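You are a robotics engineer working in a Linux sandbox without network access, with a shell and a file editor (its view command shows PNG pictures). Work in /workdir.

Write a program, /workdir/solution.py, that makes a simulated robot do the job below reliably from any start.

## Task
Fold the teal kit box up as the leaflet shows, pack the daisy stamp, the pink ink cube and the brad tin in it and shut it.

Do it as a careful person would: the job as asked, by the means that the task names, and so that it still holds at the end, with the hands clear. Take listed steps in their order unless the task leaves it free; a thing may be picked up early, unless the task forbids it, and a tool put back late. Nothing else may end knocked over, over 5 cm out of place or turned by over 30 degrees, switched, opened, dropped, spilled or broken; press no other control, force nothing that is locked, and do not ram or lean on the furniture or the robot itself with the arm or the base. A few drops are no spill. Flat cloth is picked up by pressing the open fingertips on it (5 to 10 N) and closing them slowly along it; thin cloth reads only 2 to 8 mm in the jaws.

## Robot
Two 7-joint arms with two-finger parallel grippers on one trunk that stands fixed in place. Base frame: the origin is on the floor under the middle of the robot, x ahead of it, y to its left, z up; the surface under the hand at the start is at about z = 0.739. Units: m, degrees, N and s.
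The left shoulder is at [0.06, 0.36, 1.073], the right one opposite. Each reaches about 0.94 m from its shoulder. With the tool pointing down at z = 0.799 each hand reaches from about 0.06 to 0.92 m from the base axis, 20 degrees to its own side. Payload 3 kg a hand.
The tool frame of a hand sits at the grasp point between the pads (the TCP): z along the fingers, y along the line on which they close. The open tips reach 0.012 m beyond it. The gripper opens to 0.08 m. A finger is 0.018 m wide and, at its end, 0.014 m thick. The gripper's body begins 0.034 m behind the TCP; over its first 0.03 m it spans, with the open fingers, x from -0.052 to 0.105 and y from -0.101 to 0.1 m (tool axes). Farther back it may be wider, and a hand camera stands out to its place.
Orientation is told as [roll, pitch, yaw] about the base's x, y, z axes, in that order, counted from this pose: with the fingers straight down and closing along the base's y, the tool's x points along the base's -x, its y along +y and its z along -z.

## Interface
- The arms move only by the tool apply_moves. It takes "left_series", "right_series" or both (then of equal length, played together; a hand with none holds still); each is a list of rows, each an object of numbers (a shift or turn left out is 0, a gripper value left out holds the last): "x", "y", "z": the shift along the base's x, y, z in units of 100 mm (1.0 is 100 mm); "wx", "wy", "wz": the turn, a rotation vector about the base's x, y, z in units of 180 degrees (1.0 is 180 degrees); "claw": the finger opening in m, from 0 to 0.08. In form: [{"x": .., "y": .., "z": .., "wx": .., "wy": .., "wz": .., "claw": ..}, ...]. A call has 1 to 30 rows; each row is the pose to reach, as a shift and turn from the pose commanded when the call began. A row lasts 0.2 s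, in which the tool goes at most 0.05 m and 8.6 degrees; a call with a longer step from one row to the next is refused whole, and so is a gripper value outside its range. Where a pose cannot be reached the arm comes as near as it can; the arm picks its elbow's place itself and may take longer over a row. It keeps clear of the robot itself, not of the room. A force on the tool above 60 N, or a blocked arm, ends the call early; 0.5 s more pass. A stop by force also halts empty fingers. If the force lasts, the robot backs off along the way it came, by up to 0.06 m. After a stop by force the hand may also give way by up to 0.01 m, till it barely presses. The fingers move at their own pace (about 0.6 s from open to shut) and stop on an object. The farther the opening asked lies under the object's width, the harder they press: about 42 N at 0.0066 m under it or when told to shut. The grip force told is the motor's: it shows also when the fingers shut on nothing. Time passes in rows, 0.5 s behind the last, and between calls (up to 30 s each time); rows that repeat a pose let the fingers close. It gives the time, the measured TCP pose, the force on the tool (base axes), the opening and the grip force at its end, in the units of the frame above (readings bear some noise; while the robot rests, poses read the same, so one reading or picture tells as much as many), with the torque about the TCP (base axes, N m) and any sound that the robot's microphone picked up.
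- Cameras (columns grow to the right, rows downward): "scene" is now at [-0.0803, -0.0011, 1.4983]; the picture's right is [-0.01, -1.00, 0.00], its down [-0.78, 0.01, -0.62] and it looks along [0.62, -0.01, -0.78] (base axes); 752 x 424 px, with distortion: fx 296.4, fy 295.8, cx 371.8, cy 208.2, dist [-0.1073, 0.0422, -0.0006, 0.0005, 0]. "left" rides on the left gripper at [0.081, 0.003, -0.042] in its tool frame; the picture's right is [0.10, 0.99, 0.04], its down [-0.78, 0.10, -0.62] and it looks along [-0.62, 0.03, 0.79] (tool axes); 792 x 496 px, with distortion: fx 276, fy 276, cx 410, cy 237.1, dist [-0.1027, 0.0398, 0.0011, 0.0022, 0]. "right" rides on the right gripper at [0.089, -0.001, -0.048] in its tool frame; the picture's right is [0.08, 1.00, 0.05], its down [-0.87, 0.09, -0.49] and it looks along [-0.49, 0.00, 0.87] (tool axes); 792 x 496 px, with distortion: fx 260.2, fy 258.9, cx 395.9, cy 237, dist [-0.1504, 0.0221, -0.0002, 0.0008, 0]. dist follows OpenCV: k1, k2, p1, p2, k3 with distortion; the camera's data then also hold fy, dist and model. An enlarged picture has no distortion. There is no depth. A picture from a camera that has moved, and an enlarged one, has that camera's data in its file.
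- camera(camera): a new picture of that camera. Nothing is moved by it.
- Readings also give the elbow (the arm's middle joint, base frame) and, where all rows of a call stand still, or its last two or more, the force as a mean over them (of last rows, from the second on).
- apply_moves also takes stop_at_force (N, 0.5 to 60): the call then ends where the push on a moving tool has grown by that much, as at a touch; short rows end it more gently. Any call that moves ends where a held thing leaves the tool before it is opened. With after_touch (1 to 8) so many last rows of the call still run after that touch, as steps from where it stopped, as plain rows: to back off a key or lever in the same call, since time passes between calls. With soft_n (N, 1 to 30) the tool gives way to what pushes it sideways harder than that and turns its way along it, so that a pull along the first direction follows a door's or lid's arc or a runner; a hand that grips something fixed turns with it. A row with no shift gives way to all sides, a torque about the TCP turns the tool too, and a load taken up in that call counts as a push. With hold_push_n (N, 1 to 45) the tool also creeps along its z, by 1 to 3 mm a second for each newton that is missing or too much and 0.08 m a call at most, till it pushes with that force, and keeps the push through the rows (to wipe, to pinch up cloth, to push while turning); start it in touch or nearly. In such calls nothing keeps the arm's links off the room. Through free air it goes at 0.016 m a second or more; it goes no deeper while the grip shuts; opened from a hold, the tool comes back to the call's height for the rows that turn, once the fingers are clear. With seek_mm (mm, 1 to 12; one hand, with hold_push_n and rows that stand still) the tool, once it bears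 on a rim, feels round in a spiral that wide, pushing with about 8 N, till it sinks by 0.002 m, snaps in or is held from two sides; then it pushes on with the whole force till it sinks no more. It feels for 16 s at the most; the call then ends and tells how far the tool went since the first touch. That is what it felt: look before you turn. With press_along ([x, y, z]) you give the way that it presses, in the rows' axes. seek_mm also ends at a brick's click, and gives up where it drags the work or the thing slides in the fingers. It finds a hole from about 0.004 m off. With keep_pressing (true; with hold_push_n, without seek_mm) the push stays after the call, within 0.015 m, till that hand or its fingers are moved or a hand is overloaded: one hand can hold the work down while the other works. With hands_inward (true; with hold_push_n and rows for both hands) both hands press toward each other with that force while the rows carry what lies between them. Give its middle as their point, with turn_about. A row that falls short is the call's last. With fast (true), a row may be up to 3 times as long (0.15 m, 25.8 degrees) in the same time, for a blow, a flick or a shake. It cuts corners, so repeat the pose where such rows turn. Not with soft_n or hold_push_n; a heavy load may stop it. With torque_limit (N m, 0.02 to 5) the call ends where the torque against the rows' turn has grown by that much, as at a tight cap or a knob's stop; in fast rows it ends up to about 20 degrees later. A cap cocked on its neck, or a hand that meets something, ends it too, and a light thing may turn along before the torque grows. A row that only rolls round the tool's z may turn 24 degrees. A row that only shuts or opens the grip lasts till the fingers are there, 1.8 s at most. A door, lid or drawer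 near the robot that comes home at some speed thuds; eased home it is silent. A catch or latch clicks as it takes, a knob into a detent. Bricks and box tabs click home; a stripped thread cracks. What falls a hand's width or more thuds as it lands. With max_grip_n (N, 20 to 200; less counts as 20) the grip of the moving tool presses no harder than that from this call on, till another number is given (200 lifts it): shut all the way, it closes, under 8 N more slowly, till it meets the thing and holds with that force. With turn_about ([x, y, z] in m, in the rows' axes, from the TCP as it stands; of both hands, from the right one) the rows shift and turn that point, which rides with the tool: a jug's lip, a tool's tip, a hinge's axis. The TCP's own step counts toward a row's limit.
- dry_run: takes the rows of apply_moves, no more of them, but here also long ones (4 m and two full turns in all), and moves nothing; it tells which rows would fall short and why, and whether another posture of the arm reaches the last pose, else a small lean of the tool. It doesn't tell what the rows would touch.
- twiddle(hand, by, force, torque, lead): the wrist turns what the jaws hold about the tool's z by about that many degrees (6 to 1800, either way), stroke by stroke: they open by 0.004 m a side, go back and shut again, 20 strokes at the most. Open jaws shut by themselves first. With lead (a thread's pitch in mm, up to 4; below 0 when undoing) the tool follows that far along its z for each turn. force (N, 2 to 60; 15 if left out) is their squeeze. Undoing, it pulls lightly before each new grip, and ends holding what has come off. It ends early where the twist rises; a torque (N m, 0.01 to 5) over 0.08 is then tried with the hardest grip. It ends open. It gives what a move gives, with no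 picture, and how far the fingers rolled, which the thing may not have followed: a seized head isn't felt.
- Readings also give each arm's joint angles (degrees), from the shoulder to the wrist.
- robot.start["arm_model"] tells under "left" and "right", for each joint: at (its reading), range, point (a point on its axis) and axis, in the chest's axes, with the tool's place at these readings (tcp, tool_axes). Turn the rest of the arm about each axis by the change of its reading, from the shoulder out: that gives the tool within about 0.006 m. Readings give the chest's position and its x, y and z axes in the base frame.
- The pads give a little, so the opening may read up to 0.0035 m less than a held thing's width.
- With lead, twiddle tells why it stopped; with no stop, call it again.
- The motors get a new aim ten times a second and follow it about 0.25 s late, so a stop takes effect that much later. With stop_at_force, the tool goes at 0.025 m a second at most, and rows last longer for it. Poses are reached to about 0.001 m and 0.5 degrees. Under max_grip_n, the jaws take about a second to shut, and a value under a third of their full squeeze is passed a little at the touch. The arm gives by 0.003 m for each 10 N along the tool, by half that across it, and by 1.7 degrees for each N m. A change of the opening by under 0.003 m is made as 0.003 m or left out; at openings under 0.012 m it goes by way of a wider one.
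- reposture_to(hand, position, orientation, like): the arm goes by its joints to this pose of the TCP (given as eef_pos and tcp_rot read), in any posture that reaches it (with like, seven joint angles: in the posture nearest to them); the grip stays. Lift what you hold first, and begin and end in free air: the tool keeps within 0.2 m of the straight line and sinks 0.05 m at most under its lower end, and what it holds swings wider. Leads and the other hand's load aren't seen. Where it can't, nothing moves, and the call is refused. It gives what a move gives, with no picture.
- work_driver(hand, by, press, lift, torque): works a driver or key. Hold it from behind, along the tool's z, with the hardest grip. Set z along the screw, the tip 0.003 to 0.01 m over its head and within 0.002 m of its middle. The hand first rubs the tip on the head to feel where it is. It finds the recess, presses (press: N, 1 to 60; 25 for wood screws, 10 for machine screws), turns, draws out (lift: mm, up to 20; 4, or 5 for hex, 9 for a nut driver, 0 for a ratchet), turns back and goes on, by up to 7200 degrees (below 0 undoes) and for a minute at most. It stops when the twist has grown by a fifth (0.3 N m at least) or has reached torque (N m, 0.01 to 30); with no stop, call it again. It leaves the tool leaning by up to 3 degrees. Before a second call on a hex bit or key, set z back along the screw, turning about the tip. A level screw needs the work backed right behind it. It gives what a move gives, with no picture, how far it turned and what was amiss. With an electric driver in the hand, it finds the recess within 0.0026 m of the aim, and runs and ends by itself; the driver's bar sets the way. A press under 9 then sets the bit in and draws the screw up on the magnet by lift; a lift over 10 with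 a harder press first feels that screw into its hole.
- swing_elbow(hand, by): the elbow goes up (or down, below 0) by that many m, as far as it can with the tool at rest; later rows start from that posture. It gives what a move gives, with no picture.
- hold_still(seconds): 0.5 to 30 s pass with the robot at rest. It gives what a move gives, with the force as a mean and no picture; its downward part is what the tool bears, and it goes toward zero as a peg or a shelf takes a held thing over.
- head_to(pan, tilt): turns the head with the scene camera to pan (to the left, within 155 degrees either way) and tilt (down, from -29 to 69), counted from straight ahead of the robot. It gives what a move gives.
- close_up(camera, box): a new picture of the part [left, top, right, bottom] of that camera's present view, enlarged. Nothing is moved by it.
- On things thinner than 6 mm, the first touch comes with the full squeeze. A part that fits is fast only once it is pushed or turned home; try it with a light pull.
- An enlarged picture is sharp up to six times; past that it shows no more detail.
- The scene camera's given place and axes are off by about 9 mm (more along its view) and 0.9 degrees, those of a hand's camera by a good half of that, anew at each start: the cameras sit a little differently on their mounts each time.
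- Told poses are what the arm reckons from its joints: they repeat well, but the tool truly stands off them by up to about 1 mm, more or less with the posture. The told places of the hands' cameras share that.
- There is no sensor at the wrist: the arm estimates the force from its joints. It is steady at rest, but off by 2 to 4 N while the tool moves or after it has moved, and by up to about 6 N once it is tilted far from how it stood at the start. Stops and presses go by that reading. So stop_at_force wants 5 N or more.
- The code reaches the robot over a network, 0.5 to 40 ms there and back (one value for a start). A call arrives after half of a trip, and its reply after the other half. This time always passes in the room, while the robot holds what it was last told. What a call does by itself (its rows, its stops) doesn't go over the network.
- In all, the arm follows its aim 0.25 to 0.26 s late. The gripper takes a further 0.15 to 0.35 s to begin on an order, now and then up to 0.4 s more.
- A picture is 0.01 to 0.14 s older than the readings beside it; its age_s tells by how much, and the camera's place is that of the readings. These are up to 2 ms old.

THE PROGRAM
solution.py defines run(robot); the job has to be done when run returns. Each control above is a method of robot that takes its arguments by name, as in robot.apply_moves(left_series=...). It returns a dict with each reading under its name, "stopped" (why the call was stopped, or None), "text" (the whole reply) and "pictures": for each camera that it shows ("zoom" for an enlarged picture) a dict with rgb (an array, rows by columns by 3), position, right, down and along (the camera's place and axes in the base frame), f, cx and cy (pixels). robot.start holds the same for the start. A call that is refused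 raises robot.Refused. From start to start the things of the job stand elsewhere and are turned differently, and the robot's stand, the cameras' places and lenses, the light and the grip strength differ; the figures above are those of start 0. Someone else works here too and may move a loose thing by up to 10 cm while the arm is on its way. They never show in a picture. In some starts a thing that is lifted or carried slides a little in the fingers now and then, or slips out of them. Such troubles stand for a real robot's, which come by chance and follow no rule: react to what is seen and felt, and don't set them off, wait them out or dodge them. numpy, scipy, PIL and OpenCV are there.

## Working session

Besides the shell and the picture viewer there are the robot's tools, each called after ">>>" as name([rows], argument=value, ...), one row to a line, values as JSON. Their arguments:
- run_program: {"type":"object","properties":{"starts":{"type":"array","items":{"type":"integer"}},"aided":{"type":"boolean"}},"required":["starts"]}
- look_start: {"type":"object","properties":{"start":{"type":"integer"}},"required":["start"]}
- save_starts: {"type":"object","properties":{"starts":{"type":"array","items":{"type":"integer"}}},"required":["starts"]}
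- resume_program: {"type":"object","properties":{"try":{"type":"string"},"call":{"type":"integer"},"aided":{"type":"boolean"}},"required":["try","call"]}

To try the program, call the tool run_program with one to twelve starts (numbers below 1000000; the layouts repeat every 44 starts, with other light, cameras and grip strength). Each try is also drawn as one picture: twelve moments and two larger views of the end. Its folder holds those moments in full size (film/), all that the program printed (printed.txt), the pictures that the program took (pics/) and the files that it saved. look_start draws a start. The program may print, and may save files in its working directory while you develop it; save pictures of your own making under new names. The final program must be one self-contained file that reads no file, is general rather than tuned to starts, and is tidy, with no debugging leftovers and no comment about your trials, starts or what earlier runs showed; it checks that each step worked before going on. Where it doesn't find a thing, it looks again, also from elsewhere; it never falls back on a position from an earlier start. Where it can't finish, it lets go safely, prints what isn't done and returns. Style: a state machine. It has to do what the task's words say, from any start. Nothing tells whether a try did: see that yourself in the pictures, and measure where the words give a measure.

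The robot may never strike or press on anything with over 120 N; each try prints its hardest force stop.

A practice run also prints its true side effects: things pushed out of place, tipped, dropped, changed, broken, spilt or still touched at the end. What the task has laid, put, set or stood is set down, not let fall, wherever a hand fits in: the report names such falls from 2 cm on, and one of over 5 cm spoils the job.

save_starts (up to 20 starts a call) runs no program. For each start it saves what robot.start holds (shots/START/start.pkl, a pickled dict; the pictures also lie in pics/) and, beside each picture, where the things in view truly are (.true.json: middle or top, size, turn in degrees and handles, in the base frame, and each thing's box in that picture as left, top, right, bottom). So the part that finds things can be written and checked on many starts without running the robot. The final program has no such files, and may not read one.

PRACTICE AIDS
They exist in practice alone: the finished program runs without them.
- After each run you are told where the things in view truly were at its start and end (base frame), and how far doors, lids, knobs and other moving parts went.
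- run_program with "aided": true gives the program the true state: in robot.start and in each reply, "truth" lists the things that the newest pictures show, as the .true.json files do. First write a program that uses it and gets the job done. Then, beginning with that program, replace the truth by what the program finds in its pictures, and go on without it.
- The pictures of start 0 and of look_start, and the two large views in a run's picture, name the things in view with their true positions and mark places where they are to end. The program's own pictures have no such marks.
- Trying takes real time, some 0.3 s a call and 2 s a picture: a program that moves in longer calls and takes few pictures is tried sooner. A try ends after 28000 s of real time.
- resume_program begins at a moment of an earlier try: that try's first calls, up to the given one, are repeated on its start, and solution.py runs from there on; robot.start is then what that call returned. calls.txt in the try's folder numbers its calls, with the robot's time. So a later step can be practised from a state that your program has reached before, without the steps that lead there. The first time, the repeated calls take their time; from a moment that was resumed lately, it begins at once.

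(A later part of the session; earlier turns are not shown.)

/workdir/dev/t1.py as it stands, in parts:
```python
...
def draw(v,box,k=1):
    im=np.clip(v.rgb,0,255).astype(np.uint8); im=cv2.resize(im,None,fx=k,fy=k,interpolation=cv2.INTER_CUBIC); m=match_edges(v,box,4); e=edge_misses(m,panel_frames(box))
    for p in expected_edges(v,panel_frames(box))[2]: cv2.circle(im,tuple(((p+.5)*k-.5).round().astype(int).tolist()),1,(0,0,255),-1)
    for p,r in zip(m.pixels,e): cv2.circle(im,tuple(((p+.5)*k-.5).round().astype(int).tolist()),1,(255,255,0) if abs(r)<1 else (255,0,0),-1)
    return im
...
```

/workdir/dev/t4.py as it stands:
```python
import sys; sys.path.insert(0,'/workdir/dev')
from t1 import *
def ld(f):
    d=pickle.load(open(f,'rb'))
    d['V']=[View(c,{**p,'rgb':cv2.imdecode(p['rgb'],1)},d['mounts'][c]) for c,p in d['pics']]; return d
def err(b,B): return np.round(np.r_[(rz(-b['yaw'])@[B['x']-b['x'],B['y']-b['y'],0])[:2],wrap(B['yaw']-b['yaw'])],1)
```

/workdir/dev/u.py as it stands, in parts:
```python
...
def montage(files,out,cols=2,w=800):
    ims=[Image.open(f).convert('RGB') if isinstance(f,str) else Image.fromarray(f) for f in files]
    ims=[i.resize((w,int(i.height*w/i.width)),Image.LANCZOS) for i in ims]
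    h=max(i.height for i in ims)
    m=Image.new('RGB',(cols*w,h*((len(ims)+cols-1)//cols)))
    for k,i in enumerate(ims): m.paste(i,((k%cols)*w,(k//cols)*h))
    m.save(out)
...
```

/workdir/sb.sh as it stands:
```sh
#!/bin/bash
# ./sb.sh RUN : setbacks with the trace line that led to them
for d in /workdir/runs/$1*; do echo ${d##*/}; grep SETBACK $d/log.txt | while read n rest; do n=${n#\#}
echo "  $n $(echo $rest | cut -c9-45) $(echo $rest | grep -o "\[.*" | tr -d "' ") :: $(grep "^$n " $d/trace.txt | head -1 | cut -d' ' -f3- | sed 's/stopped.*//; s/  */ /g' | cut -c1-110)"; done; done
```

>>> run_program(starts=[0,5,12,19,45,48,50,61,64,75], aided=true)

```text
start 0: the program ran to its end; ended at 1228 s after 691 calls; force stops 1, the hardest at 60 N; side effects: none; picture: runs/052_start0/film.png
truly, at the start (base frame, m): teal kit box middle [0.492, -0.189, 0.741], turned -45.0 degrees; daisy stamp middle [0.675, 0.104, 0.755], turned -36.0 degrees; teal kit box inside top [0.494, -0.188, 0.742], turned -45.0 degrees; pink ink cube middle [0.612, 0.163, 0.754], turned -105.0 degrees; brad tin middle [0.527, 0.157, 0.755], turned -147.0 degrees; teal kit box right front ear middle [0.502, -0.336, 0.741], turned to -0.0 degrees (shut 90.0, open 0.0); teal kit box right side middle [0.571, -0.267, 0.741], turned to 0.0 degrees (shut 90.0, open 0.0); teal kit box front wall middle [0.424, -0.257, 0.741], turned to -0.0 degrees (shut 90.0, open 0.0); teal kit box wall top middle [0.405, -0.277, 0.741], turned to -0.0 degrees (shut 90.0, open 0.0); teal kit box right back ear middle [0.638, -0.199, 0.741], turned to 0.0 degrees (shut 90.0, open 0.0); teal kit box inner wall middle [0.385, -0.296, 0.741], turned to -0.0 degrees (shut 90.0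, open 0.0); kit goods board middle [0.607, 0.15, 0.742], turned -114.0 degrees; teal kit box back wall middle [0.56, -0.121, 0.741], turned to -0.0 degrees (shut 90.0, open 0.0); teal kit box left front ear middle [0.345, -0.18, 0.741], turned to -0.0 degrees (shut 90.0, open 0.0); teal kit box left side middle [0.414, -0.11, 0.741], turned to -0.0 degrees (shut 90.0, open 0.0); teal kit box right lid wing middle [0.698, -0.125, 0.741], turned to 0.0 degrees (shut 90.0, open 0.0)
truly, at the end (base frame, m): teal kit box middle [0.475, -0.061, 0.741], turned -180.0 degrees; daisy stamp middle [0.495, -0.064, 0.752], turned -90.0 degrees; teal kit box inside top [0.475, -0.062, 0.742], turned -180.0 degrees; pink ink cube middle [0.449, -0.065, 0.752], turned -90.0 degrees; brad tin middle [0.526, 0.159, 0.755], turned -147.0 degrees; teal kit box lid flap middle [0.475, -0.274, 0.873], turned to 55.0 degrees (shut 90.0, open 0.0); teal kit box lid middle [0.475, -0.223, 0.812], turned to -0.1 degrees (shut 90.0, open 0.0); teal kit box left lid wing middle [0.557, -0.214, 0.828], turned to 88.9 degrees (shut 90.0, open 0.0); teal kit box right lid wing middle [0.393, -0.214, 0.829], turned to 89.2 degrees (shut 90.0, open 0.0); teal kit box back wall middle [0.475, -0.152, 0.756], turned to 38.2 degrees (shut 90.0, open 0.0); teal kit box left back ear middle [0.534, -0.131, 0.766], turned to 85.5 degrees (shut 90.0, open 0.0); teal kit box right back ear middle [0.415, -0.131, 0.766], turned to 85.4 degrees (shut 90.0, open 0.0); kit goods board middle [0.607, 0.15, 0.742], turned -114.0 degrees
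truly, parts that move: teal kit box right front ear turns from 90 (shut) to 0 (open) degrees: -0 at the start, -2.7 to 146.2 on the way, 89.6 at the end; teal kit box right side turns from 90 (shut) to 0 (open) degrees: 0 at the start, 0 to 135.8 on the way, 89 at the end; teal kit box front wall turns from 90 (shut) to 0 (open) degrees: -0 at the start, -1.2 to 90.5 on the way, 89.4 at the end; teal kit box wall top turns from 90 (shut) to 0 (open) degrees: -0 at the start, -0 to 96.6 on the way, 84.3 at the end; teal kit box right back ear turns from 90 (shut) to 0 (open) degrees: 0 at the start, -2.7 to 146.9 on the way, 85.4 at the end; teal kit box inner wall turns from 90 (shut) to 0 (open) degrees: -0 at the start, -1.6 to 108.1 on the way, 94.8 at the end; teal kit box back wall turns from 90 (shut) to 0 (open) degrees: -0 at the start, -1.6 to 86 on the way, 38.2 at the end; teal kit box left front ear turns from 90 (shut) to 0 (open) degrees: -0 at the start, -2.6 to 147.4 on the way, 89.6 at the end
Setback in the state act: stopped in row 3 (right hand): the force on the tool passed its limit at 60 N (the readings are from after the stop); the commanded pose is now the measured one
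Setback in the state act: something is in the way of the brad tin
Setback in the state act: something is in the way of the brad tin
Setback in the state act: something is in the way of the brad tin
Setback in the state act: something is in the way of the brad tin
Setback in the state act: something is in the way of the brad tin
Setback in the state act: something is in the way of the brad tin
Not done: pack the brad tin, shut the lid.

start 5: the program ran to its end; ended at 990 s after 549 calls; force stops 0; side effects: none; picture: runs/052_start5/film.png
truly, at the start (base frame, m): teal kit box middle [0.531, -0.117, 0.743], turned 149.0 degrees; daisy stamp middle [0.389, 0.159, 0.757], turned -40.0 degrees; teal kit box inside top [0.53, -0.119, 0.744], turned 149.0 degrees; pink ink cube middle [0.487, 0.141, 0.756], turned -60.0 degrees; brad tin middle [0.548, 0.145, 0.756], turned 65.0 degrees; teal kit box left back ear middle [0.578, -0.256, 0.743], turned to 0.0 degrees (shut 90.0, open 0.0); teal kit box left side middle [0.626, -0.174, 0.743], turned to -0.0 degrees (shut 90.0, open 0.0); teal kit box back wall middle [0.482, -0.2, 0.743], turned to -0.0 degrees (shut 90.0, open 0.0); kit goods board middle [0.474, 0.158, 0.744], turned 89.0 degrees; teal kit box left lid wing middle [0.52, -0.332, 0.743], turned to 0.0 degrees (shut 90.0, open 0.0); teal kit box lid middle [0.435, -0.278, 0.743], turned to 0.0 degrees (shut 90.0, open 0.0); teal kit box left front ear middle [0.676, -0.09, 0.743], turned to -0.0 degrees (shut 90.0, open 0.0); teal kit box front wall middle [0.58, -0.034, 0.743], turned to -0.0 degrees (shut 90.0, open 0.0); teal kit box right back ear middle [0.387, -0.143, 0.743], turned to 0.0 degrees (shut 90.0, open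 0.0); teal kit box right side middle [0.435, -0.061, 0.743], turned to 0.0 degrees (shut 90.0, open 0.0); teal kit box wall top middle [0.594, -0.01, 0.743], turned to -0.0 degrees (shut 90.0, open 0.0)
truly, at the end (base frame, m): teal kit box middle [0.475, -0.077, 0.743], turned -180.0 degrees; teal kit box back wall middle [0.475, -0.15, 0.767], turned to 87.5 degrees (shut 90.0, open 0.0); kit goods board middle [0.474, 0.158, 0.744], turned 89.0 degrees; teal kit box lid middle [0.475, -0.084, 0.79], turned to 93.6 degrees (shut 90.0, open 0.0)
truly, parts that move: teal kit box left back ear turns from 90 (shut) to 0 (open) degrees: 0 at the start, -3.2 to 147.9 on the way, 89.4 at the end; teal kit box left side turns from 90 (shut) to 0 (open) degrees: -0 at the start, -0 to 136.1 on the way, 89.7 at the end; teal kit box back wall turns from 90 (shut) to 0 (open) degrees: -0 at the start, -1.2 to 90.5 on the way, 87.5 at the end; teal kit box left lid wing turns from 90 (shut) to 0 (open) degrees: 0 at the start, 0 to 151.4 on the way, 89.1 at the end; teal kit box lid turns from 90 (shut) to 0 (open) degrees: 0 at the start, -0.2 to 93.6 on the way, 93.6 at the end; teal kit box left front ear turns from 90 (shut) to 0 (open) degrees: -0 at the start, -3.2 to 146.2 on the way, 89.6 at the end; teal kit box front wall turns from 90 (shut) to 0 (open) degrees: -0 at the start, -0 to 90.6 on the way, 89.4 at the end; teal kit box right back ear turns from 90 (shut) to 0 (open) degrees: 0 at the start, -2.8 to 146.7 on the way, 89.4 at the end
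The box is folded, packed and shut.

start 12: the program ran to its end; ended at 883 s after 511 calls; force stops 1, the hardest at 60 N; side effects: none; picture: runs/052_start12/film.png
truly, at the start (base frame, m): teal kit box middle [0.464, -0.176, 0.746], turned -70.0 degrees; daisy stamp middle [0.54, 0.079, 0.76], turned 107.0 degrees; teal kit box inside top [0.465, -0.175, 0.748], turned -70.0 degrees; pink ink cube middle [0.484, 0.022, 0.76], turned -5.0 degrees; brad tin middle [0.384, 0.046, 0.76], turned 76.0 degrees; teal kit box right side middle [0.502, -0.28, 0.746], turned to -0.0 degrees (shut 90.0, open 0.0); teal kit box right back ear middle [0.592, -0.246, 0.746], turned to 0.0 degrees (shut 90.0, open 0.0); teal kit box right front ear middle [0.411, -0.314, 0.746], turned to -0.0 degrees (shut 90.0, open 0.0); teal kit box back wall middle [0.554, -0.142, 0.746], turned to -0.0 degrees (shut 90.0, open 0.0); teal kit box front wall middle [0.373, -0.209, 0.746], turned to -0.0 degrees (shut 90.0, open 0.0); teal kit box wall top middle [0.347, -0.219, 0.746], turned to -0.0 degrees (shut 90.0, open 0.0); teal kit box inner wall middle [0.321, -0.228, 0.746], turned to -0.0 degrees (shut 90.0, open 0.0); teal kit box right lid wing middle [0.677, -0.204, 0.746], turned to 0.0 degrees (shut 90.0, open 0.0); teal kit box left side middle [0.425, -0.071, 0.746], turned to 0.0 degrees (shut 90.0, open 0.0); teal kit box lid middle [0.639, -0.11, 0.746], turned to -0.0 degrees (shut 90.0, open 0.0); teal kit box left back ear middle [0.515, -0.038, 0.746], turned to 0.0 degrees (shut 90.0, open 0.0)
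truly, at the end (base frame, m): teal kit box middle [0.598, -0.093, 0.746], turned -174.0 degrees; daisy stamp middle [0.54, 0.079, 0.76], turned 107.0 degrees; teal kit box inside top [0.598, -0.095, 0.748], turned -174.0 degrees; pink ink cube middle [0.484, 0.022, 0.76], turned -5.0 degrees; brad tin middle [0.384, 0.046, 0.76], turned 76.0 degrees; teal kit box right lid wing middle [0.517, -0.293, 0.747], turned to 1.4 degrees (shut 90.0, open 0.0); teal kit box lid flap middle [0.625, -0.366, 0.747], turned to 0.3 degrees (shut 90.0, open 0.0); teal kit box lid middle [0.616, -0.28, 0.746], turned to 0.0 degrees (shut 90.0, open 0.0); teal kit box right back ear middle [0.546, -0.173, 0.77], turned to 77.8 degrees (shut 90.0, open 0.0); teal kit box back wall middle [0.607, -0.189, 0.746], turned to -0.0 degrees (shut 90.0, open 0.0); teal kit box left lid wing middle [0.717, -0.273, 0.746], turned to 0.1 degrees (shut 90.0, open 0.0); teal kit box left back ear middle [0.663, -0.156, 0.77], turned to 88.3 degrees (shut 90.0, open 0.0); teal kit box right side middle [0.512, -0.102, 0.771], turned to 91.5 degrees (shut 90.0, open 0.0)
truly, parts that move: teal kit box right side turns from 90 (shut) to 0 (open) degrees: -0 at the start, -0 to 138.5 on the way, 91.5 at the end; teal kit box right back ear turns from 90 (shut) to 0 (open) degrees: 0 at the start, -8.2 to 146.7 on the way, 77.8 at the end; teal kit box right front ear turns from 90 (shut) to 0 (open) degrees: -0 at the start, -8.3 to 146.8 on the way, 89.6 at the end; teal kit box back wall turns from 90 (shut) to 0 (open) degrees: -0 at the start, -1.7 to 2.5 on the way, -0 at the end; teal kit box front wall turns from 90 (shut) to 0 (open) degrees: -0 at the start, -0 to 90.7 on the way, 89.4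 at the end; teal kit box wall top turns from 90 (shut) to 0 (open) degrees: -0 at the start, -0 to 93.3 on the way, 90 at the end; teal kit box inner wall turns from 90 (shut) to 0 (open) degrees: -0 at the start, -0 to 108.6 on the way, 89.2 at the end; teal kit box right lid wing turns from 90 (shut) to 0 (open) degrees: 0 at the start, 0 to 1.5 on the way, 1.4 at the end
Setback in the state act: stopped in row 6 (left hand): the force on the tool passed its limit at 60 N (the readings are from after the stop); the commanded pose is now the measured one
Setback in the state act: the tabs did not click into their slots
Setback in the state act: the right hand missed what it was to hold
Setback in the state act: the right hand missed what it was to hold
Setback in the state act: the right hand missed what it was to hold
Setback in the state act: the tabs did not click into their slots
Not done: lock the front wall, raise the back wall, fold the left wing, fold the right wing, fold the flap, pack the daisy stamp, pack the pink ink cube, pack the brad tin, shut the lid.

start 19: the program ran to its end; ended at 1048 s after 560 calls; force stops 1, the hardest at 76 N; side effects: none; picture: runs/052_start19/film.png
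truly, at the start (base frame, m): teal kit box middle [0.412, -0.114, 0.749], turned -124.0 degrees; daisy stamp middle [0.454, 0.125, 0.764], turned 22.0 degrees; teal kit box inside top [0.413, -0.114, 0.751], turned -124.0 degrees; pink ink cube middle [0.373, 0.157, 0.763], turned -26.0 degrees; brad tin middle [0.311, 0.155, 0.762], turned -52.0 degrees; teal kit box right lid wing middle [0.514, -0.303, 0.749], turned to 0.0 degrees (shut 90.0, open 0.0); teal kit box lid middle [0.567, -0.218, 0.749], turned to 0.0 degrees (shut 90.0, open 0.0); teal kit box right back ear middle [0.429, -0.259, 0.749], turned to 0.0 degrees (shut 90.0, open 0.0); teal kit box back wall middle [0.492, -0.167, 0.749], turned to -0.0 degrees (shut 90.0, open 0.0); teal kit box lid flap middle [0.639, -0.266, 0.749], turned to 0.0 degrees (shut 90.0, open 0.0); teal kit box left lid wing middle [0.626, -0.136, 0.749], turned to 0.0 degrees (shut 90.0, open 0.0); teal kit box right side middle [0.35, -0.206, 0.749], turned to 0.0 degrees (shut 90.0, open 0.0); teal kit box left back ear middle [0.553, -0.075, 0.749], turned to 0.0 degrees (shut 90.0, open 0.0); teal kit box left side middle [0.474, -0.021, 0.749], turned to -0.0 degrees (shut 90.0, open 0.0); teal kit box front wall middle [0.332, -0.06, 0.749], turned to -0.0 degrees (shut 90.0, open 0.0); teal kit box right front ear middle [0.269, -0.151, 0.749], turned to -0.0 degrees (shut 90.0, open 0.0)
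truly, at the end (base frame, m): teal kit box middle [0.474, -0.074, 0.749], turned 180.0 degrees; teal kit box back wall middle [0.474, -0.146, 0.774], turned to 87.5 degrees (shut 90.0, open 0.0); kit goods board middle [0.372, 0.147, 0.751], turned -99.0 degrees; teal kit box lid middle [0.474, -0.081, 0.797], turned to 93.4 degrees (shut 90.0, open 0.0)
truly, parts that move: teal kit box right lid wing turns from 90 (shut) to 0 (open) degrees: 0 at the start, 0 to 151 on the way, 88.8 at the end; teal kit box lid turns from 90 (shut) to 0 (open) degrees: 0 at the start, -0.4 to 93.4 on the way, 93.4 at the end; teal kit box right back ear turns from 90 (shut) to 0 (open) degrees: 0 at the start, -6.1 to 145.3 on the way, 89.4 at the end; teal kit box back wall turns from 90 (shut) to 0 (open) degrees: -0 at the start, -1.7 to 90.5 on the way, 87.5 at the end; teal kit box lid flap turns from 90 (shut) to 0 (open) degrees: 0 at the start, 0 to 106.3 on the way, 86.3 at the end; teal kit box left lid wing turns from 90 (shut) to 0 (open) degrees: 0 at the start, 0 to 152.9 on the way, 89.8 at the end; teal kit box right side turns from 90 (shut) to 0 (open) degrees: 0 at the start, 0 to 137.5 on the way, 89.6 at the end; teal kit box left back ear turns from 90 (shut) to 0 (open) degrees: 0 at the start, -1.4 to 148.3 on the way, 89.4 at the end
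Setback in the state act: stopped in row 5 (right hand): the force on the tool passed its limit at 76 N (the readings are from after the stop); the commanded pose is now the measured one
The box is folded, packed and shut.

start 45: the program ran to its end; ended at 1001 s after 534 calls; force stops 0; side effects: none; picture: runs/052_start45/film.png
truly, at the start (base frame, m): teal kit box middle [0.563, -0.174, 0.743], turned -166.0 degrees; daisy stamp middle [0.57, 0.102, 0.758], turned 1.0 degrees; teal kit box inside top [0.563, -0.176, 0.745], turned -166.0 degrees; pink ink cube middle [0.657, 0.096, 0.758], turned -163.0 degrees; brad tin middle [0.735, 0.064, 0.757], turned 142.0 degrees; teal kit box back wall middle [0.587, -0.267, 0.743], turned to -0.0 degrees (shut 90.0, open 0.0); teal kit box lid middle [0.61, -0.356, 0.743], turned to 0.0 degrees (shut 90.0, open 0.0); teal kit box left back ear middle [0.694, -0.239, 0.743], turned to 0.0 degrees (shut 90.0, open 0.0); teal kit box left lid wing middle [0.708, -0.334, 0.743], turned to 0.0 degrees (shut 90.0, open 0.0); teal kit box right back ear middle [0.479, -0.295, 0.743], turned to 0.0 degrees (shut 90.0, open 0.0); teal kit box left side middle [0.671, -0.147, 0.743], turned to -0.0 degrees (shut 90.0, open 0.0); teal kit box right lid wing middle [0.513, -0.384, 0.743], turned to 0.0 degrees (shut 90.0, open 0.0); teal kit box lid flap middle [0.631, -0.439, 0.743], turned to 0.0 degrees (shut 90.0, open 0.0); teal kit box right side middle [0.455, -0.202, 0.743], turned to 0.0 degrees (shut 90.0, open 0.0); teal kit box front wall middle [0.539, -0.081, 0.743], turned to -0.0 degrees (shut 90.0, open 0.0); teal kit box left front ear middle [0.646, -0.052, 0.743], turned to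 -0.0 degrees (shut 90.0, open 0.0)
truly, at the end (base frame, m): teal kit box middle [0.475, -0.09, 0.743], turned -180.0 degrees; teal kit box back wall middle [0.475, -0.162, 0.768], turned to 87.4 degrees (shut 90.0, open 0.0); teal kit box lid middle [0.475, -0.097, 0.792], turned to 92.9 degrees (shut 90.0, open 0.0); teal kit box right lid wing middle [0.392, -0.094, 0.773], turned to 88.4 degrees (shut 90.0, open 0.0); teal kit box left side middle [0.561, -0.089, 0.768], turned to 89.3 degrees (shut 90.0, open 0.0)
truly, parts that move: teal kit box back wall turns from 90 (shut) to 0 (open) degrees: -0 at the start, -1.5 to 90.5 on the way, 87.4 at the end; teal kit box lid turns from 90 (shut) to 0 (open) degrees: 0 at the start, -1.5 to 92.9 on the way, 92.9 at the end; teal kit box left back ear turns from 90 (shut) to 0 (open) degrees: 0 at the start, -3.9 to 149.8 on the way, 89.4 at the end; teal kit box left lid wing turns from 90 (shut) to 0 (open) degrees: 0 at the start, 0 to 149.8 on the way, 88.2 at the end; teal kit box right back ear turns from 90 (shut) to 0 (open) degrees: 0 at the start, -3.7 to 145.7 on the way, 89.4 at the end; teal kit box left side turns from 90 (shut) to 0 (open) degrees: -0 at the start, -0 to 136.4 on the way, 89.3 at the end; teal kit box right lid wing turns from 90 (shut) to 0 (open) degrees: 0 at the start, 0 to 150.6 on the way, 88.4 at the end; teal kit box lid flap turns from 90 (shut) to 0 (open) degrees: 0 at the start, 0 to 104.4 on the way, 86.7 at the end
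The box is folded, packed and shut.

start 48: the program ran to its end; ended at 995 s after 580 calls; force stops 0; side effects: none; picture: runs/052_start48/film.png
truly, at the start (base frame, m): teal kit box middle [0.521, -0.162, 0.739], turned -99.0 degrees; daisy stamp middle [0.5, 0.168, 0.754], turned -154.0 degrees; teal kit box inside top [0.522, -0.162, 0.741], turned -99.0 degrees; pink ink cube middle [0.561, 0.127, 0.754], turned 105.0 degrees; brad tin middle [0.621, 0.093, 0.753], turned 164.0 degrees; teal kit box back wall middle [0.616, -0.177, 0.739], turned to -0.0 degrees (shut 90.0, open 0.0); teal kit box right side middle [0.503, -0.271, 0.739], turned to 0.0 degrees (shut 90.0, open 0.0); teal kit box right back ear middle [0.598, -0.286, 0.739], turned to 0.0 degrees (shut 90.0, open 0.0); teal kit box front wall middle [0.426, -0.146, 0.739], turned to -0.0 degrees (shut 90.0, open 0.0); teal kit box left side middle [0.538, -0.052, 0.739], turned to -0.0 degrees (shut 90.0, open 0.0); teal kit box right front ear middle [0.407, -0.256, 0.739], turned to -0.0 degrees (shut 90.0, open 0.0); teal kit box wall top middle [0.398, -0.142, 0.739], turned to -0.0 degrees (shut 90.0, open 0.0); teal kit box left back ear middle [0.633, -0.067, 0.739], turned to 0.0 degrees (shut 90.0, open 0.0); teal kit box lid middle [0.706, -0.191, 0.739], turned to 0.0 degrees (shut 90.0, open 0.0); kit goods board middle [0.556, 0.14, 0.741], turned 64.0 degrees; teal kit box right lid wing middle [0.693, -0.291, 0.739], turned to 0.0 degrees (shut 90.0, open 0.0)
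truly, at the end (base frame, m): teal kit box middle [0.388, -0.108, 0.786], turned -101.0 degrees; daisy stamp middle [0.5, 0.168, 0.754], turned -154.0 degrees; teal kit box inside top [0.39, -0.109, 0.786], turned -101.0 degrees; pink ink cube middle [0.561, 0.127, 0.754], turned 105.0 degrees; brad tin middle [0.621, 0.093, 0.753], turned 164.0 degrees; teal kit box right side middle [0.388, -0.197, 0.805], turned to 89.0 degrees (shut 90.0, open 0.0); teal kit box right lid wing middle [0.543, -0.221, 0.758], turned to 89.3 degrees (shut 90.0, open 0.0); teal kit box right front ear middle [0.343, -0.158, 0.85], turned to 89.6 degrees (shut 90.0, open 0.0); teal kit box right back ear middle [0.445, -0.179, 0.759], turned to 86.3 degrees (shut 90.0, open 0.0); teal kit box wall top middle [0.369, -0.104, 0.868], turned to 84.1 degrees (shut 90.0, open 0.0); teal kit box inner wall middle [0.356, -0.102, 0.848], turned to 95.0 degrees (shut 90.0, open 0.0); teal kit box front wall middle [0.35, -0.101, 0.852], turned to 89.4 degrees (shut 90.0, open 0.0); kit goods board middle [0.556, 0.14, 0.741], turned 64.0 degrees; teal kit box lid flap middle [0.631, -0.154, 0.756], turned to 56.9 degrees (shut 90.0, open 0.0); teal kit box lid middle [0.555, -0.139, 0.74], turned to -0.0 degrees (shut 90.0, open 0.0); teal kit box back wall middle [0.466, -0.123, 0.74], turned to 40.8 degrees (shut 90.0, open 0.0)
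truly, parts that move: teal kit box back wall turns from 90 (shut) to 0 (open) degrees: -0 at the start, -0.8 to 86.2 on the way, 40.8 at the end; teal kit box right side turns from 90 (shut) to 0 (open) degrees: 0 at the start, 0 to 136.7 on the way, 89 at the end; teal kit box right back ear turns from 90 (shut) to 0 (open) degrees: 0 at the start, -4.5 to 146.8 on the way, 86.3 at the end; teal kit box front wall turns from 90 (shut) to 0 (open) degrees: -0 at the start, -1.2 to 90.6 on the way, 89.4 at the end; teal kit box left side turns from 90 (shut) to 0 (open) degrees: -0 at the start, -0 to 135.9 on the way, 89 at the end; teal kit box right front ear turns from 90 (shut) to 0 (open) degrees: -0 at the start, -4.6 to 144.7 on the way, 89.6 at the end; teal kit box wall top turns from 90 (shut) to 0 (open) degrees: -0 at the start, -0 to 98.1 on the way, 84.1 at the end; teal kit box left back ear turns from 90 (shut) to 0 (open) degrees: 0 at the start, -2.8 to 146 on the way, 85.4 at the end
Setback in the state act: the box is no longer where it was
Setback in the state act: the box is no longer where it was
Setback in the state act: the box is no longer where it was
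Setback in the state act: the box is no longer where it was
Setback in the state act: the box is no longer where it was
Setback in the state act: the box is no longer where it was
Setback in the state act: the box is no longer where it was
Setback in the state act: the box is no longer where it was
Setback in the state act: the box is no longer where it was
Setback in the state act: the box is no longer where it was
Setback in the state act: the box is no longer where it was
Not done: set the tray upright, pack the daisy stamp, pack the pink ink cube, pack the brad tin, shut the lid.

start 50: the program ran to its end; ended at 1004 s after 546 calls; force stops 0; side effects: none; picture: runs/052_start50/film.png
truly, at the start (base frame, m): teal kit box middle [0.476, -0.118, 0.74], turned -67.0 degrees; daisy stamp middle [0.369, 0.198, 0.755], turned 92.0 degrees; teal kit box inside top [0.478, -0.117, 0.742], turned -67.0 degrees; pink ink cube middle [0.429, 0.177, 0.755], turned 120.0 degrees; brad tin middle [0.474, 0.085, 0.754], turned -92.0 degrees; teal kit box right back ear middle [0.608, -0.183, 0.74], turned to 0.0 degrees (shut 90.0, open 0.0); teal kit box back wall middle [0.565, -0.081, 0.74], turned to -0.0 degrees (shut 90.0, open 0.0); teal kit box right side middle [0.52, -0.22, 0.74], turned to 0.0 degrees (shut 90.0, open 0.0); teal kit box right lid wing middle [0.691, -0.136, 0.74], turned to 0.0 degrees (shut 90.0, open 0.0); teal kit box lid middle [0.648, -0.045, 0.74], turned to -0.0 degrees (shut 90.0, open 0.0); teal kit box right front ear middle [0.43, -0.258, 0.74], turned to -0.0 degrees (shut 90.0, open 0.0); teal kit box front wall middle [0.387, -0.156, 0.74], turned to -0.0 degrees (shut 90.0, open 0.0); teal kit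 box left back ear middle [0.521, 0.021, 0.74], turned to 0.0 degrees (shut 90.0, open 0.0); teal kit box left side middle [0.433, -0.016, 0.74], turned to 0.0 degrees (shut 90.0, open 0.0); teal kit box wall top middle [0.362, -0.167, 0.74], turned to -0.0 degrees (shut 90.0, open 0.0); teal kit box left lid wing middle [0.612, 0.049, 0.74], turned to 0.0 degrees (shut 90.0, open 0.0)
truly, at the end (base frame, m): teal kit box middle [0.477, -0.105, 0.74], turned 180.0 degrees; teal kit box back wall middle [0.477, -0.178, 0.765], turned to 87.4 degrees (shut 90.0, open 0.0); teal kit box lid middle [0.477, -0.112, 0.789], turned to 93.1 degrees (shut 90.0, open 0.0); kit goods board middle [0.434, 0.147, 0.742], turned 41.0 degrees; teal kit box left lid wing middle [0.56, -0.11, 0.77], turned to 87.8 degrees (shut 90.0, open 0.0); teal kit box right lid wing middle [0.395, -0.109, 0.77], turned to 88.6 degrees (shut 90.0, open 0.0); teal kit box left side middle [0.564, -0.105, 0.765], turned to 89.7 degrees (shut 90.0, open 0.0); teal kit box right side middle [0.391, -0.105, 0.765], turned to 89.7 degrees (shut 90.0, open 0.0)
truly, parts that move: teal kit box right back ear turns from 90 (shut) to 0 (open) degrees: 0 at the start, -3.7 to 147.6 on the way, 89.4 at the end; teal kit box back wall turns from 90 (shut) to 0 (open) degrees: -0 at the start, -1.6 to 90.5 on the way, 87.4 at the end; teal kit box right side turns from 90 (shut) to 0 (open) degrees: 0 at the start, 0 to 136.3 on the way, 89.7 at the end; teal kit box right lid wing turns from 90 (shut) to 0 (open) degrees: 0 at the start, 0 to 152 on the way, 88.6 at the end; teal kit box lid turns from 90 (shut) to 0 (open) degrees: -0 at the start, -1 to 93.1 on the way, 93.1 at the end; teal kit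 box right front ear turns from 90 (shut) to 0 (open) degrees: -0 at the start, -3.7 to 146.9 on the way, 89.6 at the end; teal kit box front wall turns from 90 (shut) to 0 (open) degrees: -0 at the start, -1.2 to 90.6 on the way, 89.4 at the end; teal kit box left back ear turns from 90 (shut) to 0 (open) degrees: 0 at the start, -2.4 to 148.3 on the way, 89.4 at the end
The box is folded, packed and shut.

start 61: the program ran to its end; ended at 978 s after 544 calls; force stops 1, the hardest at 60 N; side effects: none; picture: runs/052_start61/film.png
truly, at the start (base frame, m): teal kit box middle [0.505, -0.032, 0.751], turned -88.0 degrees; daisy stamp middle [0.418, 0.217, 0.765], turned -20.0 degrees; teal kit box inside top [0.507, -0.032, 0.752], turned -88.0 degrees; pink ink cube middle [0.412, 0.287, 0.766], turned 36.0 degrees; brad tin middle [0.438, 0.399, 0.765], turned 20.0 degrees; teal kit box front wall middle [0.409, -0.036, 0.751], turned to -0.0 degrees (shut 90.0, open 0.0); teal kit box right side middle [0.51, -0.144, 0.751], turned to 0.0 degrees (shut 90.0, open 0.0); teal kit box wall top middle [0.381, -0.038, 0.751], turned to -0.0 degrees (shut 90.0, open 0.0); teal kit box right front ear middle [0.412, -0.147, 0.751], turned to -0.0 degrees (shut 90.0, open 0.0); teal kit box back wall middle [0.601, -0.028, 0.751], turned to -0.0 degrees (shut 90.0, open 0.0); teal kit box inner wall middle [0.354, -0.039, 0.751], turned to -0.0 degrees (shut 90.0, open 0.0); teal kit box left side middle [0.5, 0.079, 0.751], turned to -0.0 degrees (shut 90.0, open 0.0); teal kit box right back ear middle [0.605, -0.139, 0.751], turned to 0.0 degrees (shut 90.0, open 0.0); teal kit box left front ear middle [0.403, 0.074, 0.751], turned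 to -0.0 degrees (shut 90.0, open 0.0); kit goods board middle [0.423, 0.299, 0.752], turned 165.0 degrees; teal kit box left back ear middle [0.596, 0.082, 0.751], turned to 0.0 degrees (shut 90.0, open 0.0)
truly, at the end (base frame, m): teal kit box middle [0.475, -0.032, 0.751], turned 180.0 degrees; kit goods board middle [0.424, 0.299, 0.752], turned 165.0 degrees; teal kit box back wall middle [0.475, -0.104, 0.776], turned to 87.7 degrees (shut 90.0, open 0.0)
truly, parts that move: teal kit box front wall turns from 90 (shut) to 0 (open) degrees: -0 at the start, -1 to 90.6 on the way, 89.4 at the end; teal kit box right side turns from 90 (shut) to 0 (open) degrees: 0 at the start, 0 to 137.1 on the way, 89.3 at the end; teal kit box wall top turns from 90 (shut) to 0 (open) degrees: -0 at the start, -0 to 97.9 on the way, 90.9 at the end; teal kit box right front ear turns from 90 (shut) to 0 (open) degrees: -0 at the start, -5.4 to 147.1 on the way, 89.6 at the end; teal kit box back wall turns from 90 (shut) to 0 (open) degrees: -0 at the start, -2 to 90.5 on the way, 87.7 at the end; teal kit box inner wall turns from 90 (shut) to 0 (open) degrees: -0 at the start, -0 to 109.9 on the way, 88.3 at the end; teal kit box left side turns from 90 (shut) to 0 (open) degrees: -0 at the start, -0 to 137.1 on the way, 89.3 at the end; teal kit box right back ear turns from 90 (shut) to 0 (open) degrees: 0 at the start, -5.4 to 147.1 on the way, 89.4 at the end
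Setback in the state act: stopped in row 11 (right hand): the force on the tool passed its limit at 60 N (the readings are from after the stop); the commanded pose is now the measured one
The box is folded, packed and shut.

start 64: the program ran to its end; ended at 1036 s after 557 calls; force stops 0; side effects: none; picture: runs/052_start64/film.png
truly, at the start (base frame, m): teal kit box middle [0.524, -0.199, 0.737], turned 171.0 degrees; daisy stamp middle [0.562, 0.087, 0.752], turned 94.0 degrees; teal kit box inside top [0.523, -0.201, 0.739], turned 171.0 degrees; pink ink cube middle [0.573, 0.164, 0.752], turned 164.0 degrees; brad tin middle [0.576, 0.22, 0.751], turned -72.0 degrees; teal kit box left back ear middle [0.618, -0.312, 0.737], turned to 0.0 degrees (shut 90.0, open 0.0); teal kit box left side middle [0.633, -0.217, 0.737], turned to -0.0 degrees (shut 90.0, open 0.0); teal kit box back wall middle [0.508, -0.294, 0.737], turned to -0.0 degrees (shut 90.0, open 0.0); teal kit box left lid wing middle [0.592, -0.403, 0.737], turned to 0.0 degrees (shut 90.0, open 0.0); teal kit box lid middle [0.494, -0.384, 0.737], turned to 0.0 degrees (shut 90.0, open 0.0); teal kit box left front ear middle [0.649, -0.121, 0.737], turned to -0.0 degrees (shut 90.0, open 0.0); teal kit box front wall middle [0.539, -0.104, 0.737], turned to -0.0 degrees (shut 90.0, open 0.0); teal kit box right back ear middle [0.399, -0.276, 0.737], turned to 0.0 degrees (shut 90.0, open 0.0); teal kit box lid flap middle [0.48, -0.47, 0.737], turned to 0.0 degrees (shut 90.0, open 0.0); teal kit box right lid wing middle [0.394, -0.371, 0.737], turned to 0.0 degrees (shut 90.0, open 0.0); teal kit box right side middle [0.414, -0.182, 0.737], turned to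 0.0 degrees (shut 90.0, open 0.0)
truly, at the end (base frame, m): teal kit box middle [0.477, -0.09, 0.737], turned -180.0 degrees; teal kit box back wall middle [0.478, -0.163, 0.762], turned to 87.4 degrees (shut 90.0, open 0.0); kit goods board middle [0.572, 0.151, 0.739], turned -174.0 degrees; teal kit box lid middle [0.477, -0.097, 0.786], turned to 93.1 degrees (shut 90.0, open 0.0); teal kit box right lid wing middle [0.395, -0.095, 0.767], turned to 88.6 degrees (shut 90.0, open 0.0); teal kit box left lid wing middle [0.56, -0.094, 0.767], turned to 88.3 degrees (shut 90.0, open 0.0); teal kit box right side middle [0.39, -0.091, 0.762], turned to 89.3 degrees (shut 90.0, open 0.0); teal kit box left side middle [0.564, -0.089, 0.762], turned to 89.3 degrees (shut 90.0, open 0.0)
truly, parts that move: teal kit box left back ear turns from 90 (shut) to 0 (open) degrees: 0 at the start, -4.8 to 146.4 on the way, 89.4 at the end; teal kit box left side turns from 90 (shut) to 0 (open) degrees: -0 at the start, -0 to 136.9 on the way, 89.3 at the end; teal kit box back wall turns from 90 (shut) to 0 (open) degrees: -0 at the start, -1.5 to 90.5 on the way, 87.4 at the end; teal kit box left lid wing turns from 90 (shut) to 0 (open) degrees: 0 at the start, 0 to 150.1 on the way, 88.3 at the end; teal kit box lid turns from 90 (shut) to 0 (open) degrees: 0 at the start, -0.2 to 93.2 on the way, 93.1 at the end; teal kit box left front ear turns from 90 (shut) to 0 (open) degrees: -0 at the start, -4.9 to 147.6 on the way, 89.6 at the end; teal kit box front wall turns from 90 (shut) to 0 (open) degrees: -0 at the start, -1.2 to 90.6 on the way, 89.4 at the end; teal kit box right back ear turns from 90 (shut) to 0 (open) degrees: 0 at the start, -3.3 to 147.1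 on the way, 89.4 at the end
The box is folded, packed and shut.

start 75: the program ran to its end; ended at 962 s after 541 calls; force stops 0; side effects: none; picture: runs/052_start75/film.png
truly, at the start (base frame, m): teal kit box middle [0.473, -0.14, 0.732], turned -119.0 degrees; daisy stamp middle [0.684, 0.152, 0.747], turned -97.0 degrees; teal kit box inside top [0.474, -0.141, 0.734], turned -119.0 degrees; pink ink cube middle [0.628, 0.179, 0.747], turned 117.0 degrees; brad tin middle [0.559, 0.239, 0.746], turned -74.0 degrees; kit goods board middle [0.641, 0.189, 0.734], turned -122.0 degrees; teal kit box back wall middle [0.557, -0.186, 0.732], turned to -0.0 degrees (shut 90.0, open 0.0); teal kit box left front ear middle [0.44, 0.004, 0.732], turned to -0.0 degrees (shut 90.0, open 0.0); teal kit box right back ear middle [0.503, -0.283, 0.732], turned to 0.0 degrees (shut 90.0, open 0.0); teal kit box right side middle [0.419, -0.238, 0.732], turned to 0.0 degrees (shut 90.0, open 0.0); teal kit box lid middle [0.637, -0.23, 0.732], turned to 0.0 degrees (shut 90.0, open 0.0); teal kit box left side middle [0.526, -0.042, 0.732], turned to -0.0 degrees (shut 90.0, open 0.0); teal kit box right lid wing middle [0.591, -0.319, 0.732], turned to 0.0 degrees (shut 90.0, open 0.0); teal kit box left back ear middle [0.61, -0.088, 0.732], turned to 0.0 degrees (shut 90.0, open 0.0); teal kit box front wall middle [0.388, -0.094, 0.732], turned to -0.0 degrees (shut 90.0, open 0.0); teal kit box left lid wing middle [0.688, -0.143, 0.732], turned to 0.0 degrees (shut 90.0, open 0.0)
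truly, at the end (base frame, m): teal kit box middle [0.477, -0.061, 0.732], turned -180.0 degrees; teal kit box back wall middle [0.478, -0.134, 0.757], turned to 87.4 degrees (shut 90.0, open 0.0); kit goods board middle [0.641, 0.189, 0.734], turned -122.0 degrees; teal kit box lid middle [0.477, -0.068, 0.78], turned to 93.3 degrees (shut 90.0, open 0.0)
truly, parts that move: teal kit box back wall turns from 90 (shut) to 0 (open) degrees: -0 at the start, -1.1 to 90.5 on the way, 87.4 at the end; teal kit box left front ear turns from 90 (shut) to 0 (open) degrees: -0 at the start, -6.8 to 144.7 on the way, 89.6 at the end; teal kit box right back ear turns from 90 (shut) to 0 (open) degrees: 0 at the start, -2.5 to 148.1 on the way, 89.4 at the end; teal kit box right side turns from 90 (shut) to 0 (open) degrees: 0 at the start, 0 to 135.6 on the way, 89.4 at the end; teal kit box lid turns from 90 (shut) to 0 (open) degrees: 0 at the start, -0.3 to 93.3 on the way, 93.3 at the end; teal kit box left side turns from 90 (shut) to 0 (open) degrees: -0 at the start, -0 to 137.8 on the way, 89.4 at the end; teal kit box right lid wing turns from 90 (shut) to 0 (open) degrees: 0 at the start, 0 to 149.1 on the way, 88.1 at the end; teal kit box left back ear turns from 90 (shut) to 0 (open) degrees: 0 at the start, -6.8 to 146.2 on the way, 89.4 at the end
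The box is folded, packed and shut.
```

```bash
cd /workdir; cp -r src bak/src052; ./sb.sh 052 | awk '!s[substr($0,7,40)]++' | cut -c1-200; grep -E "daisy|cube" runs/052_start0/trace.txt | grep -v find | tail -8 | cut -c1-100; grep "find" runs/052_start0/trace.txt | head -12
```

```text
052_start0
  113 stopped in row 3 (right hand): the fo [raise_side:1195,crease:1176,feel:939] :: P R(157.4,0.2,12.5)F(0,1,1)g8 | 
  535 something is in the way of the brad t [pack:1465] ::  L(-50.2,-220.0,95.5)F(-0,-1,-1)g61 | 
052_start12
  256 stopped in row 6 (left hand): the for [lock_front:1284,press:352] :: P L(-51.0,-63.9,18.6)F(-0,0,0)g9 | WT=82 IW=98 box(-3,4,0) 
  328 the tabs did not click into their slo [lock_front:1291] ::  L(-48.0,-50.7,30.0)F(1,-1,-1)g60 | box(-2,5,0) 
  346 the right hand missed what it was to  [lock_front:1262,hold:951] :: P R(-0.1,73.1,57.6)F(6,-1,19)g80 | box(-1,-1,1) 
052_start19
  49 stopped in row 5 (right hand): the fo [raise_side:1194,slide_blank:1040,steer:1051] ::  L(-96.1,-30.9,16.4)F(1,1,-1)g0 R(79.3,47.7,16.2)F(4,-4,14)g0 | box(-5,6,8) 
052_start45
052_start48
  304 the box is no longer where it was ['r [raise_back:1302,pinch:1058,glance:1622] :: 
  493 the box is no longer where it was ['s [set_upright:1323,pinch:1058,glance:1622] :: 
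052_start5
052_start50
052_start61
  49 stopped in row 11 (right hand): the f [raise_side:1194,slide_blank:1040,steer:1051] ::  L(-102.5,-45.1,16.4)F(1,3,1)g0 R(88.4,-68.5,17.0)F(-0,0,1)g0 | box(-6,-48,-8) 
052_start64
052_start75
== pack the daisy stamp
475   daisy stamp (494,-63,808) -89.0 t0 rel (-1,-1,-11)
476   daisy stamp (495,-64,752) -90.0 t0 rel (-1,-1,-11)
== pack the pink ink cube
502   pink ink cube (447,-63,808) -90.0 t0 rel (0,-0,-11)
503   pink ink cube (449,-64,752) -90.0 t0 rel (1,-0,-11)
== find the box
#467 find daisy stamp 230 0.73 (-0.8,1.2) 0
#467 find pink ink cube 230 0.64 (0.2,0.2) 0
#467 find brad tin 230 0.80 (1.2,0.2) 0
#471 find daisy stamp 14 0.54 (-0.8,1.2) 0
#481 find daisy stamp 14 0.64 (0.3,1.6) 0
#494 find pink ink cube 230 0.61 (0.2,-0.8) 0
#494 find brad tin 230 0.80 (1.2,0.2) 0
#498 find pink ink cube 14 0.58 (-0.8,1.2) 0
#508 find pink ink cube 14 0.61 (-0.6,0.9) 0
#521 find brad tin 230 0.80 (1.2,0.2) 0
#525 find brad tin 14 0.49 (-0.8,1.2) 0
```

```bash
cd /workdir; grep -h -B1 -A1 click runs/052*/trace.txt | grep -v "^--" | sed 's/  */ /g' | cut -d' ' -f1,3- | grep " P " | cut -c1-230; cat dev/t10.py
```

```text
318 P L(-50.6,-65.1,18.1)F(5,-9,43)g10 | WT=86 IW=95 box(-3,4,0) ['heard: click, click']
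256 P L(-51.0,-63.9,18.6)F(-0,0,0)g9 | WT=82 IW=98 box(-3,4,0) stopped in row 6 (left hand): the force on the tool passed its limit at 60 N (the readings are from ['heard: click, click']
305 P L(-51.4,-64.8,18.3)F(9,-9,40)g9 | WT=90 IW=91 box(-2,4,0) ['heard: click, click']
278 P L(-50.0,-65.6,18.4)F(6,-8,41)g10 | WT=86 IW=95 ['heard: click, click']
288 P L(-51.4,-64.0,17.8)F(7,-8,42)g9 | WT=84 IW=96 box(-1,4,0) ['heard: click, click']
293 P L(-52.4,-63.2,18.8)F(5,-8,42)g10 | WT=85 IW=96 box(-3,4,0) ['heard: click, click']
290 P L(-51.5,-65.4,18.8)F(12,-11,42)g10 | WT=80 IW=100 box(-3,3,0) ['heard: click, click']
287 P L(-51.0,-65.3,18.8)F(6,-10,41)g9 | WT=81 IW=99 box(-4,3,-1) ['heard: click, click']
301 P L(-50.6,-64.0,18.3)F(7,-9,41)g10 | WT=86 IW=95 box(-3,5,0) ['heard: click, click']
285 P L(-52.0,-63.5,17.6)F(6,-6,40)g9 | WT=90 IW=91 ['heard: click, click']
from t4 import *
ims=[]; R={}
for f in sorted(sum((glob.glob(f'/workdir/runs/{a}/gl_*.pkl') for a in sys.argv[1:]),[])):
    d=ld(f); V=d['V']; B=d['true']; b=fit_edges(V,d['before'],spans=(14,7,4),slack=.1); s=edge_support(V,b)
    rs=np.random.RandomState(0); o=[]
    for k in range(3):
        a=rs.rand()*6.28; r=rs.uniform(20,60); w={**d['before'],'x':b['x']+r*np.cos(a),'y':b['y']+r*np.sin(a)}; w=fit_edges(V,w,spans=(14,7,4),slack=.1); o.append((edge_support(V,w),overlap(V,w)))
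    R.setdefault('true',[]).append((s,overlap(V,b))); R.setdefault('moved',[]).extend(o)
    if s<.5 or np.abs(err(b,B)).max()>3: print(f[14:-4],round(s,2),round(overlap(V,b),2),err(d['before'],B),err(b,B)); ims+=[draw(V[0],b)]*int(s<.43)
for k in R: print(k,np.round(np.percentile(R[k],[0,5,50,90,95,100],axis=0).T,2).tolist())
if ims: montage(ims[:4],'m.png',2,700)
```

```bash
cd /workdir/dev; OMP_NUM_THREADS=1 python3 t10.py '052*' | cut -c1-120; python3 - <<'E'
from t4 import *
ims=[]
for f in ('052_start48/gl_304','052_start48/gl_493'):
    d=ld(f'/workdir/runs/{f}.pkl'); ims.append(draw(d['V'][0],d['before']))
montage(ims,'m.png',2,640)
E
```

```text
052_start19/gl_383 0.86 0.87 [ 1.2 -0.7  0.6] [ 0.6 -3.4  0.7]
052_start48/gl_304 0.07 0.93 [ 1.  -0.8  0.6] [ 0.9 -0.8  0.6]
052_start48/gl_319 0.17 0.92 [ 1.  -0.8  0.5] [ 1.  -0.8  0.5]
052_start48/gl_334 0.07 0.93 [ 1.  -0.8  0.6] [ 1.  -0.8  0.6]
052_start48/gl_349 0.0 0.93 [ 1.1 -0.8  0.6] [ 1.1 -0.8  0.6]
052_start48/gl_364 0.0 0.93 [ 1.1 -0.7  0.5] [ 0.9 -0.7  0.5]
052_start48/gl_493 0.23 0.92 [ 0.6 -0.8  0.2] [0.6 2.5 0.6]
052_start48/gl_508 0.07 0.92 [ 0.6 -1.   0.2] [0.6 0.5 0.4]
052_start48/gl_523 0.13 0.92 [ 0.6 -0.7  0.2] [0.6 1.7 0.5]
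052_start48/gl_538 0.0 0.89 [ 0.7 -0.7  0.2] [0.7 1.1 0.5]
052_start48/gl_553 0.0 0.92 [ 0.7 -0.8  0.2] [ 0.7 -0.   0.3]
052_start48/gl_568 0.03 0.91 [ 0.6 -0.9  0.2] [0.7 0.8 0.5]
052_start50/gl_306 0.44 0.91 [-0.5 -0.7  0.3] [ 1.  -0.8  0.2]
052_start50/gl_420 0.45 0.92 [-0.5  0.2 -0.6] [ 1.7 -0.8 -1.1]
052_start61/gl_303 0.57 0.94 [ 0.2 -2.3 -0.4] [ 1.5 -3.2 -0.6]
052_start61/gl_417 0.41 0.91 [ 0.6 -1.6  0.2] [ 3.1 -1.8 -0.1]
052_start75/gl_128 0.57 0.98 [-0.8  1.7 -0.2] [-4.3  2.  -0.6]
052_start75/gl_301 0.41 0.91 [-0.1 -0.6  0.4] [-0.1 -1.7  0.2]
052_start75/gl_415 0.34 0.9 [-0.3 -1.   0.4] [-0.2 -1.4 -0. ]
true [[0.0, 0.41, 0.78, 0.94, 0.98, 1.0], [0.73, 0.87, 0.95, 0.98, 0.98, 0.99]]
moved [[0.0, 0.0, 0.02, 0.09, 0.14, 0.24], [0.45, 0.57, 0.7, 0.83, 0.86, 0.95]]
```

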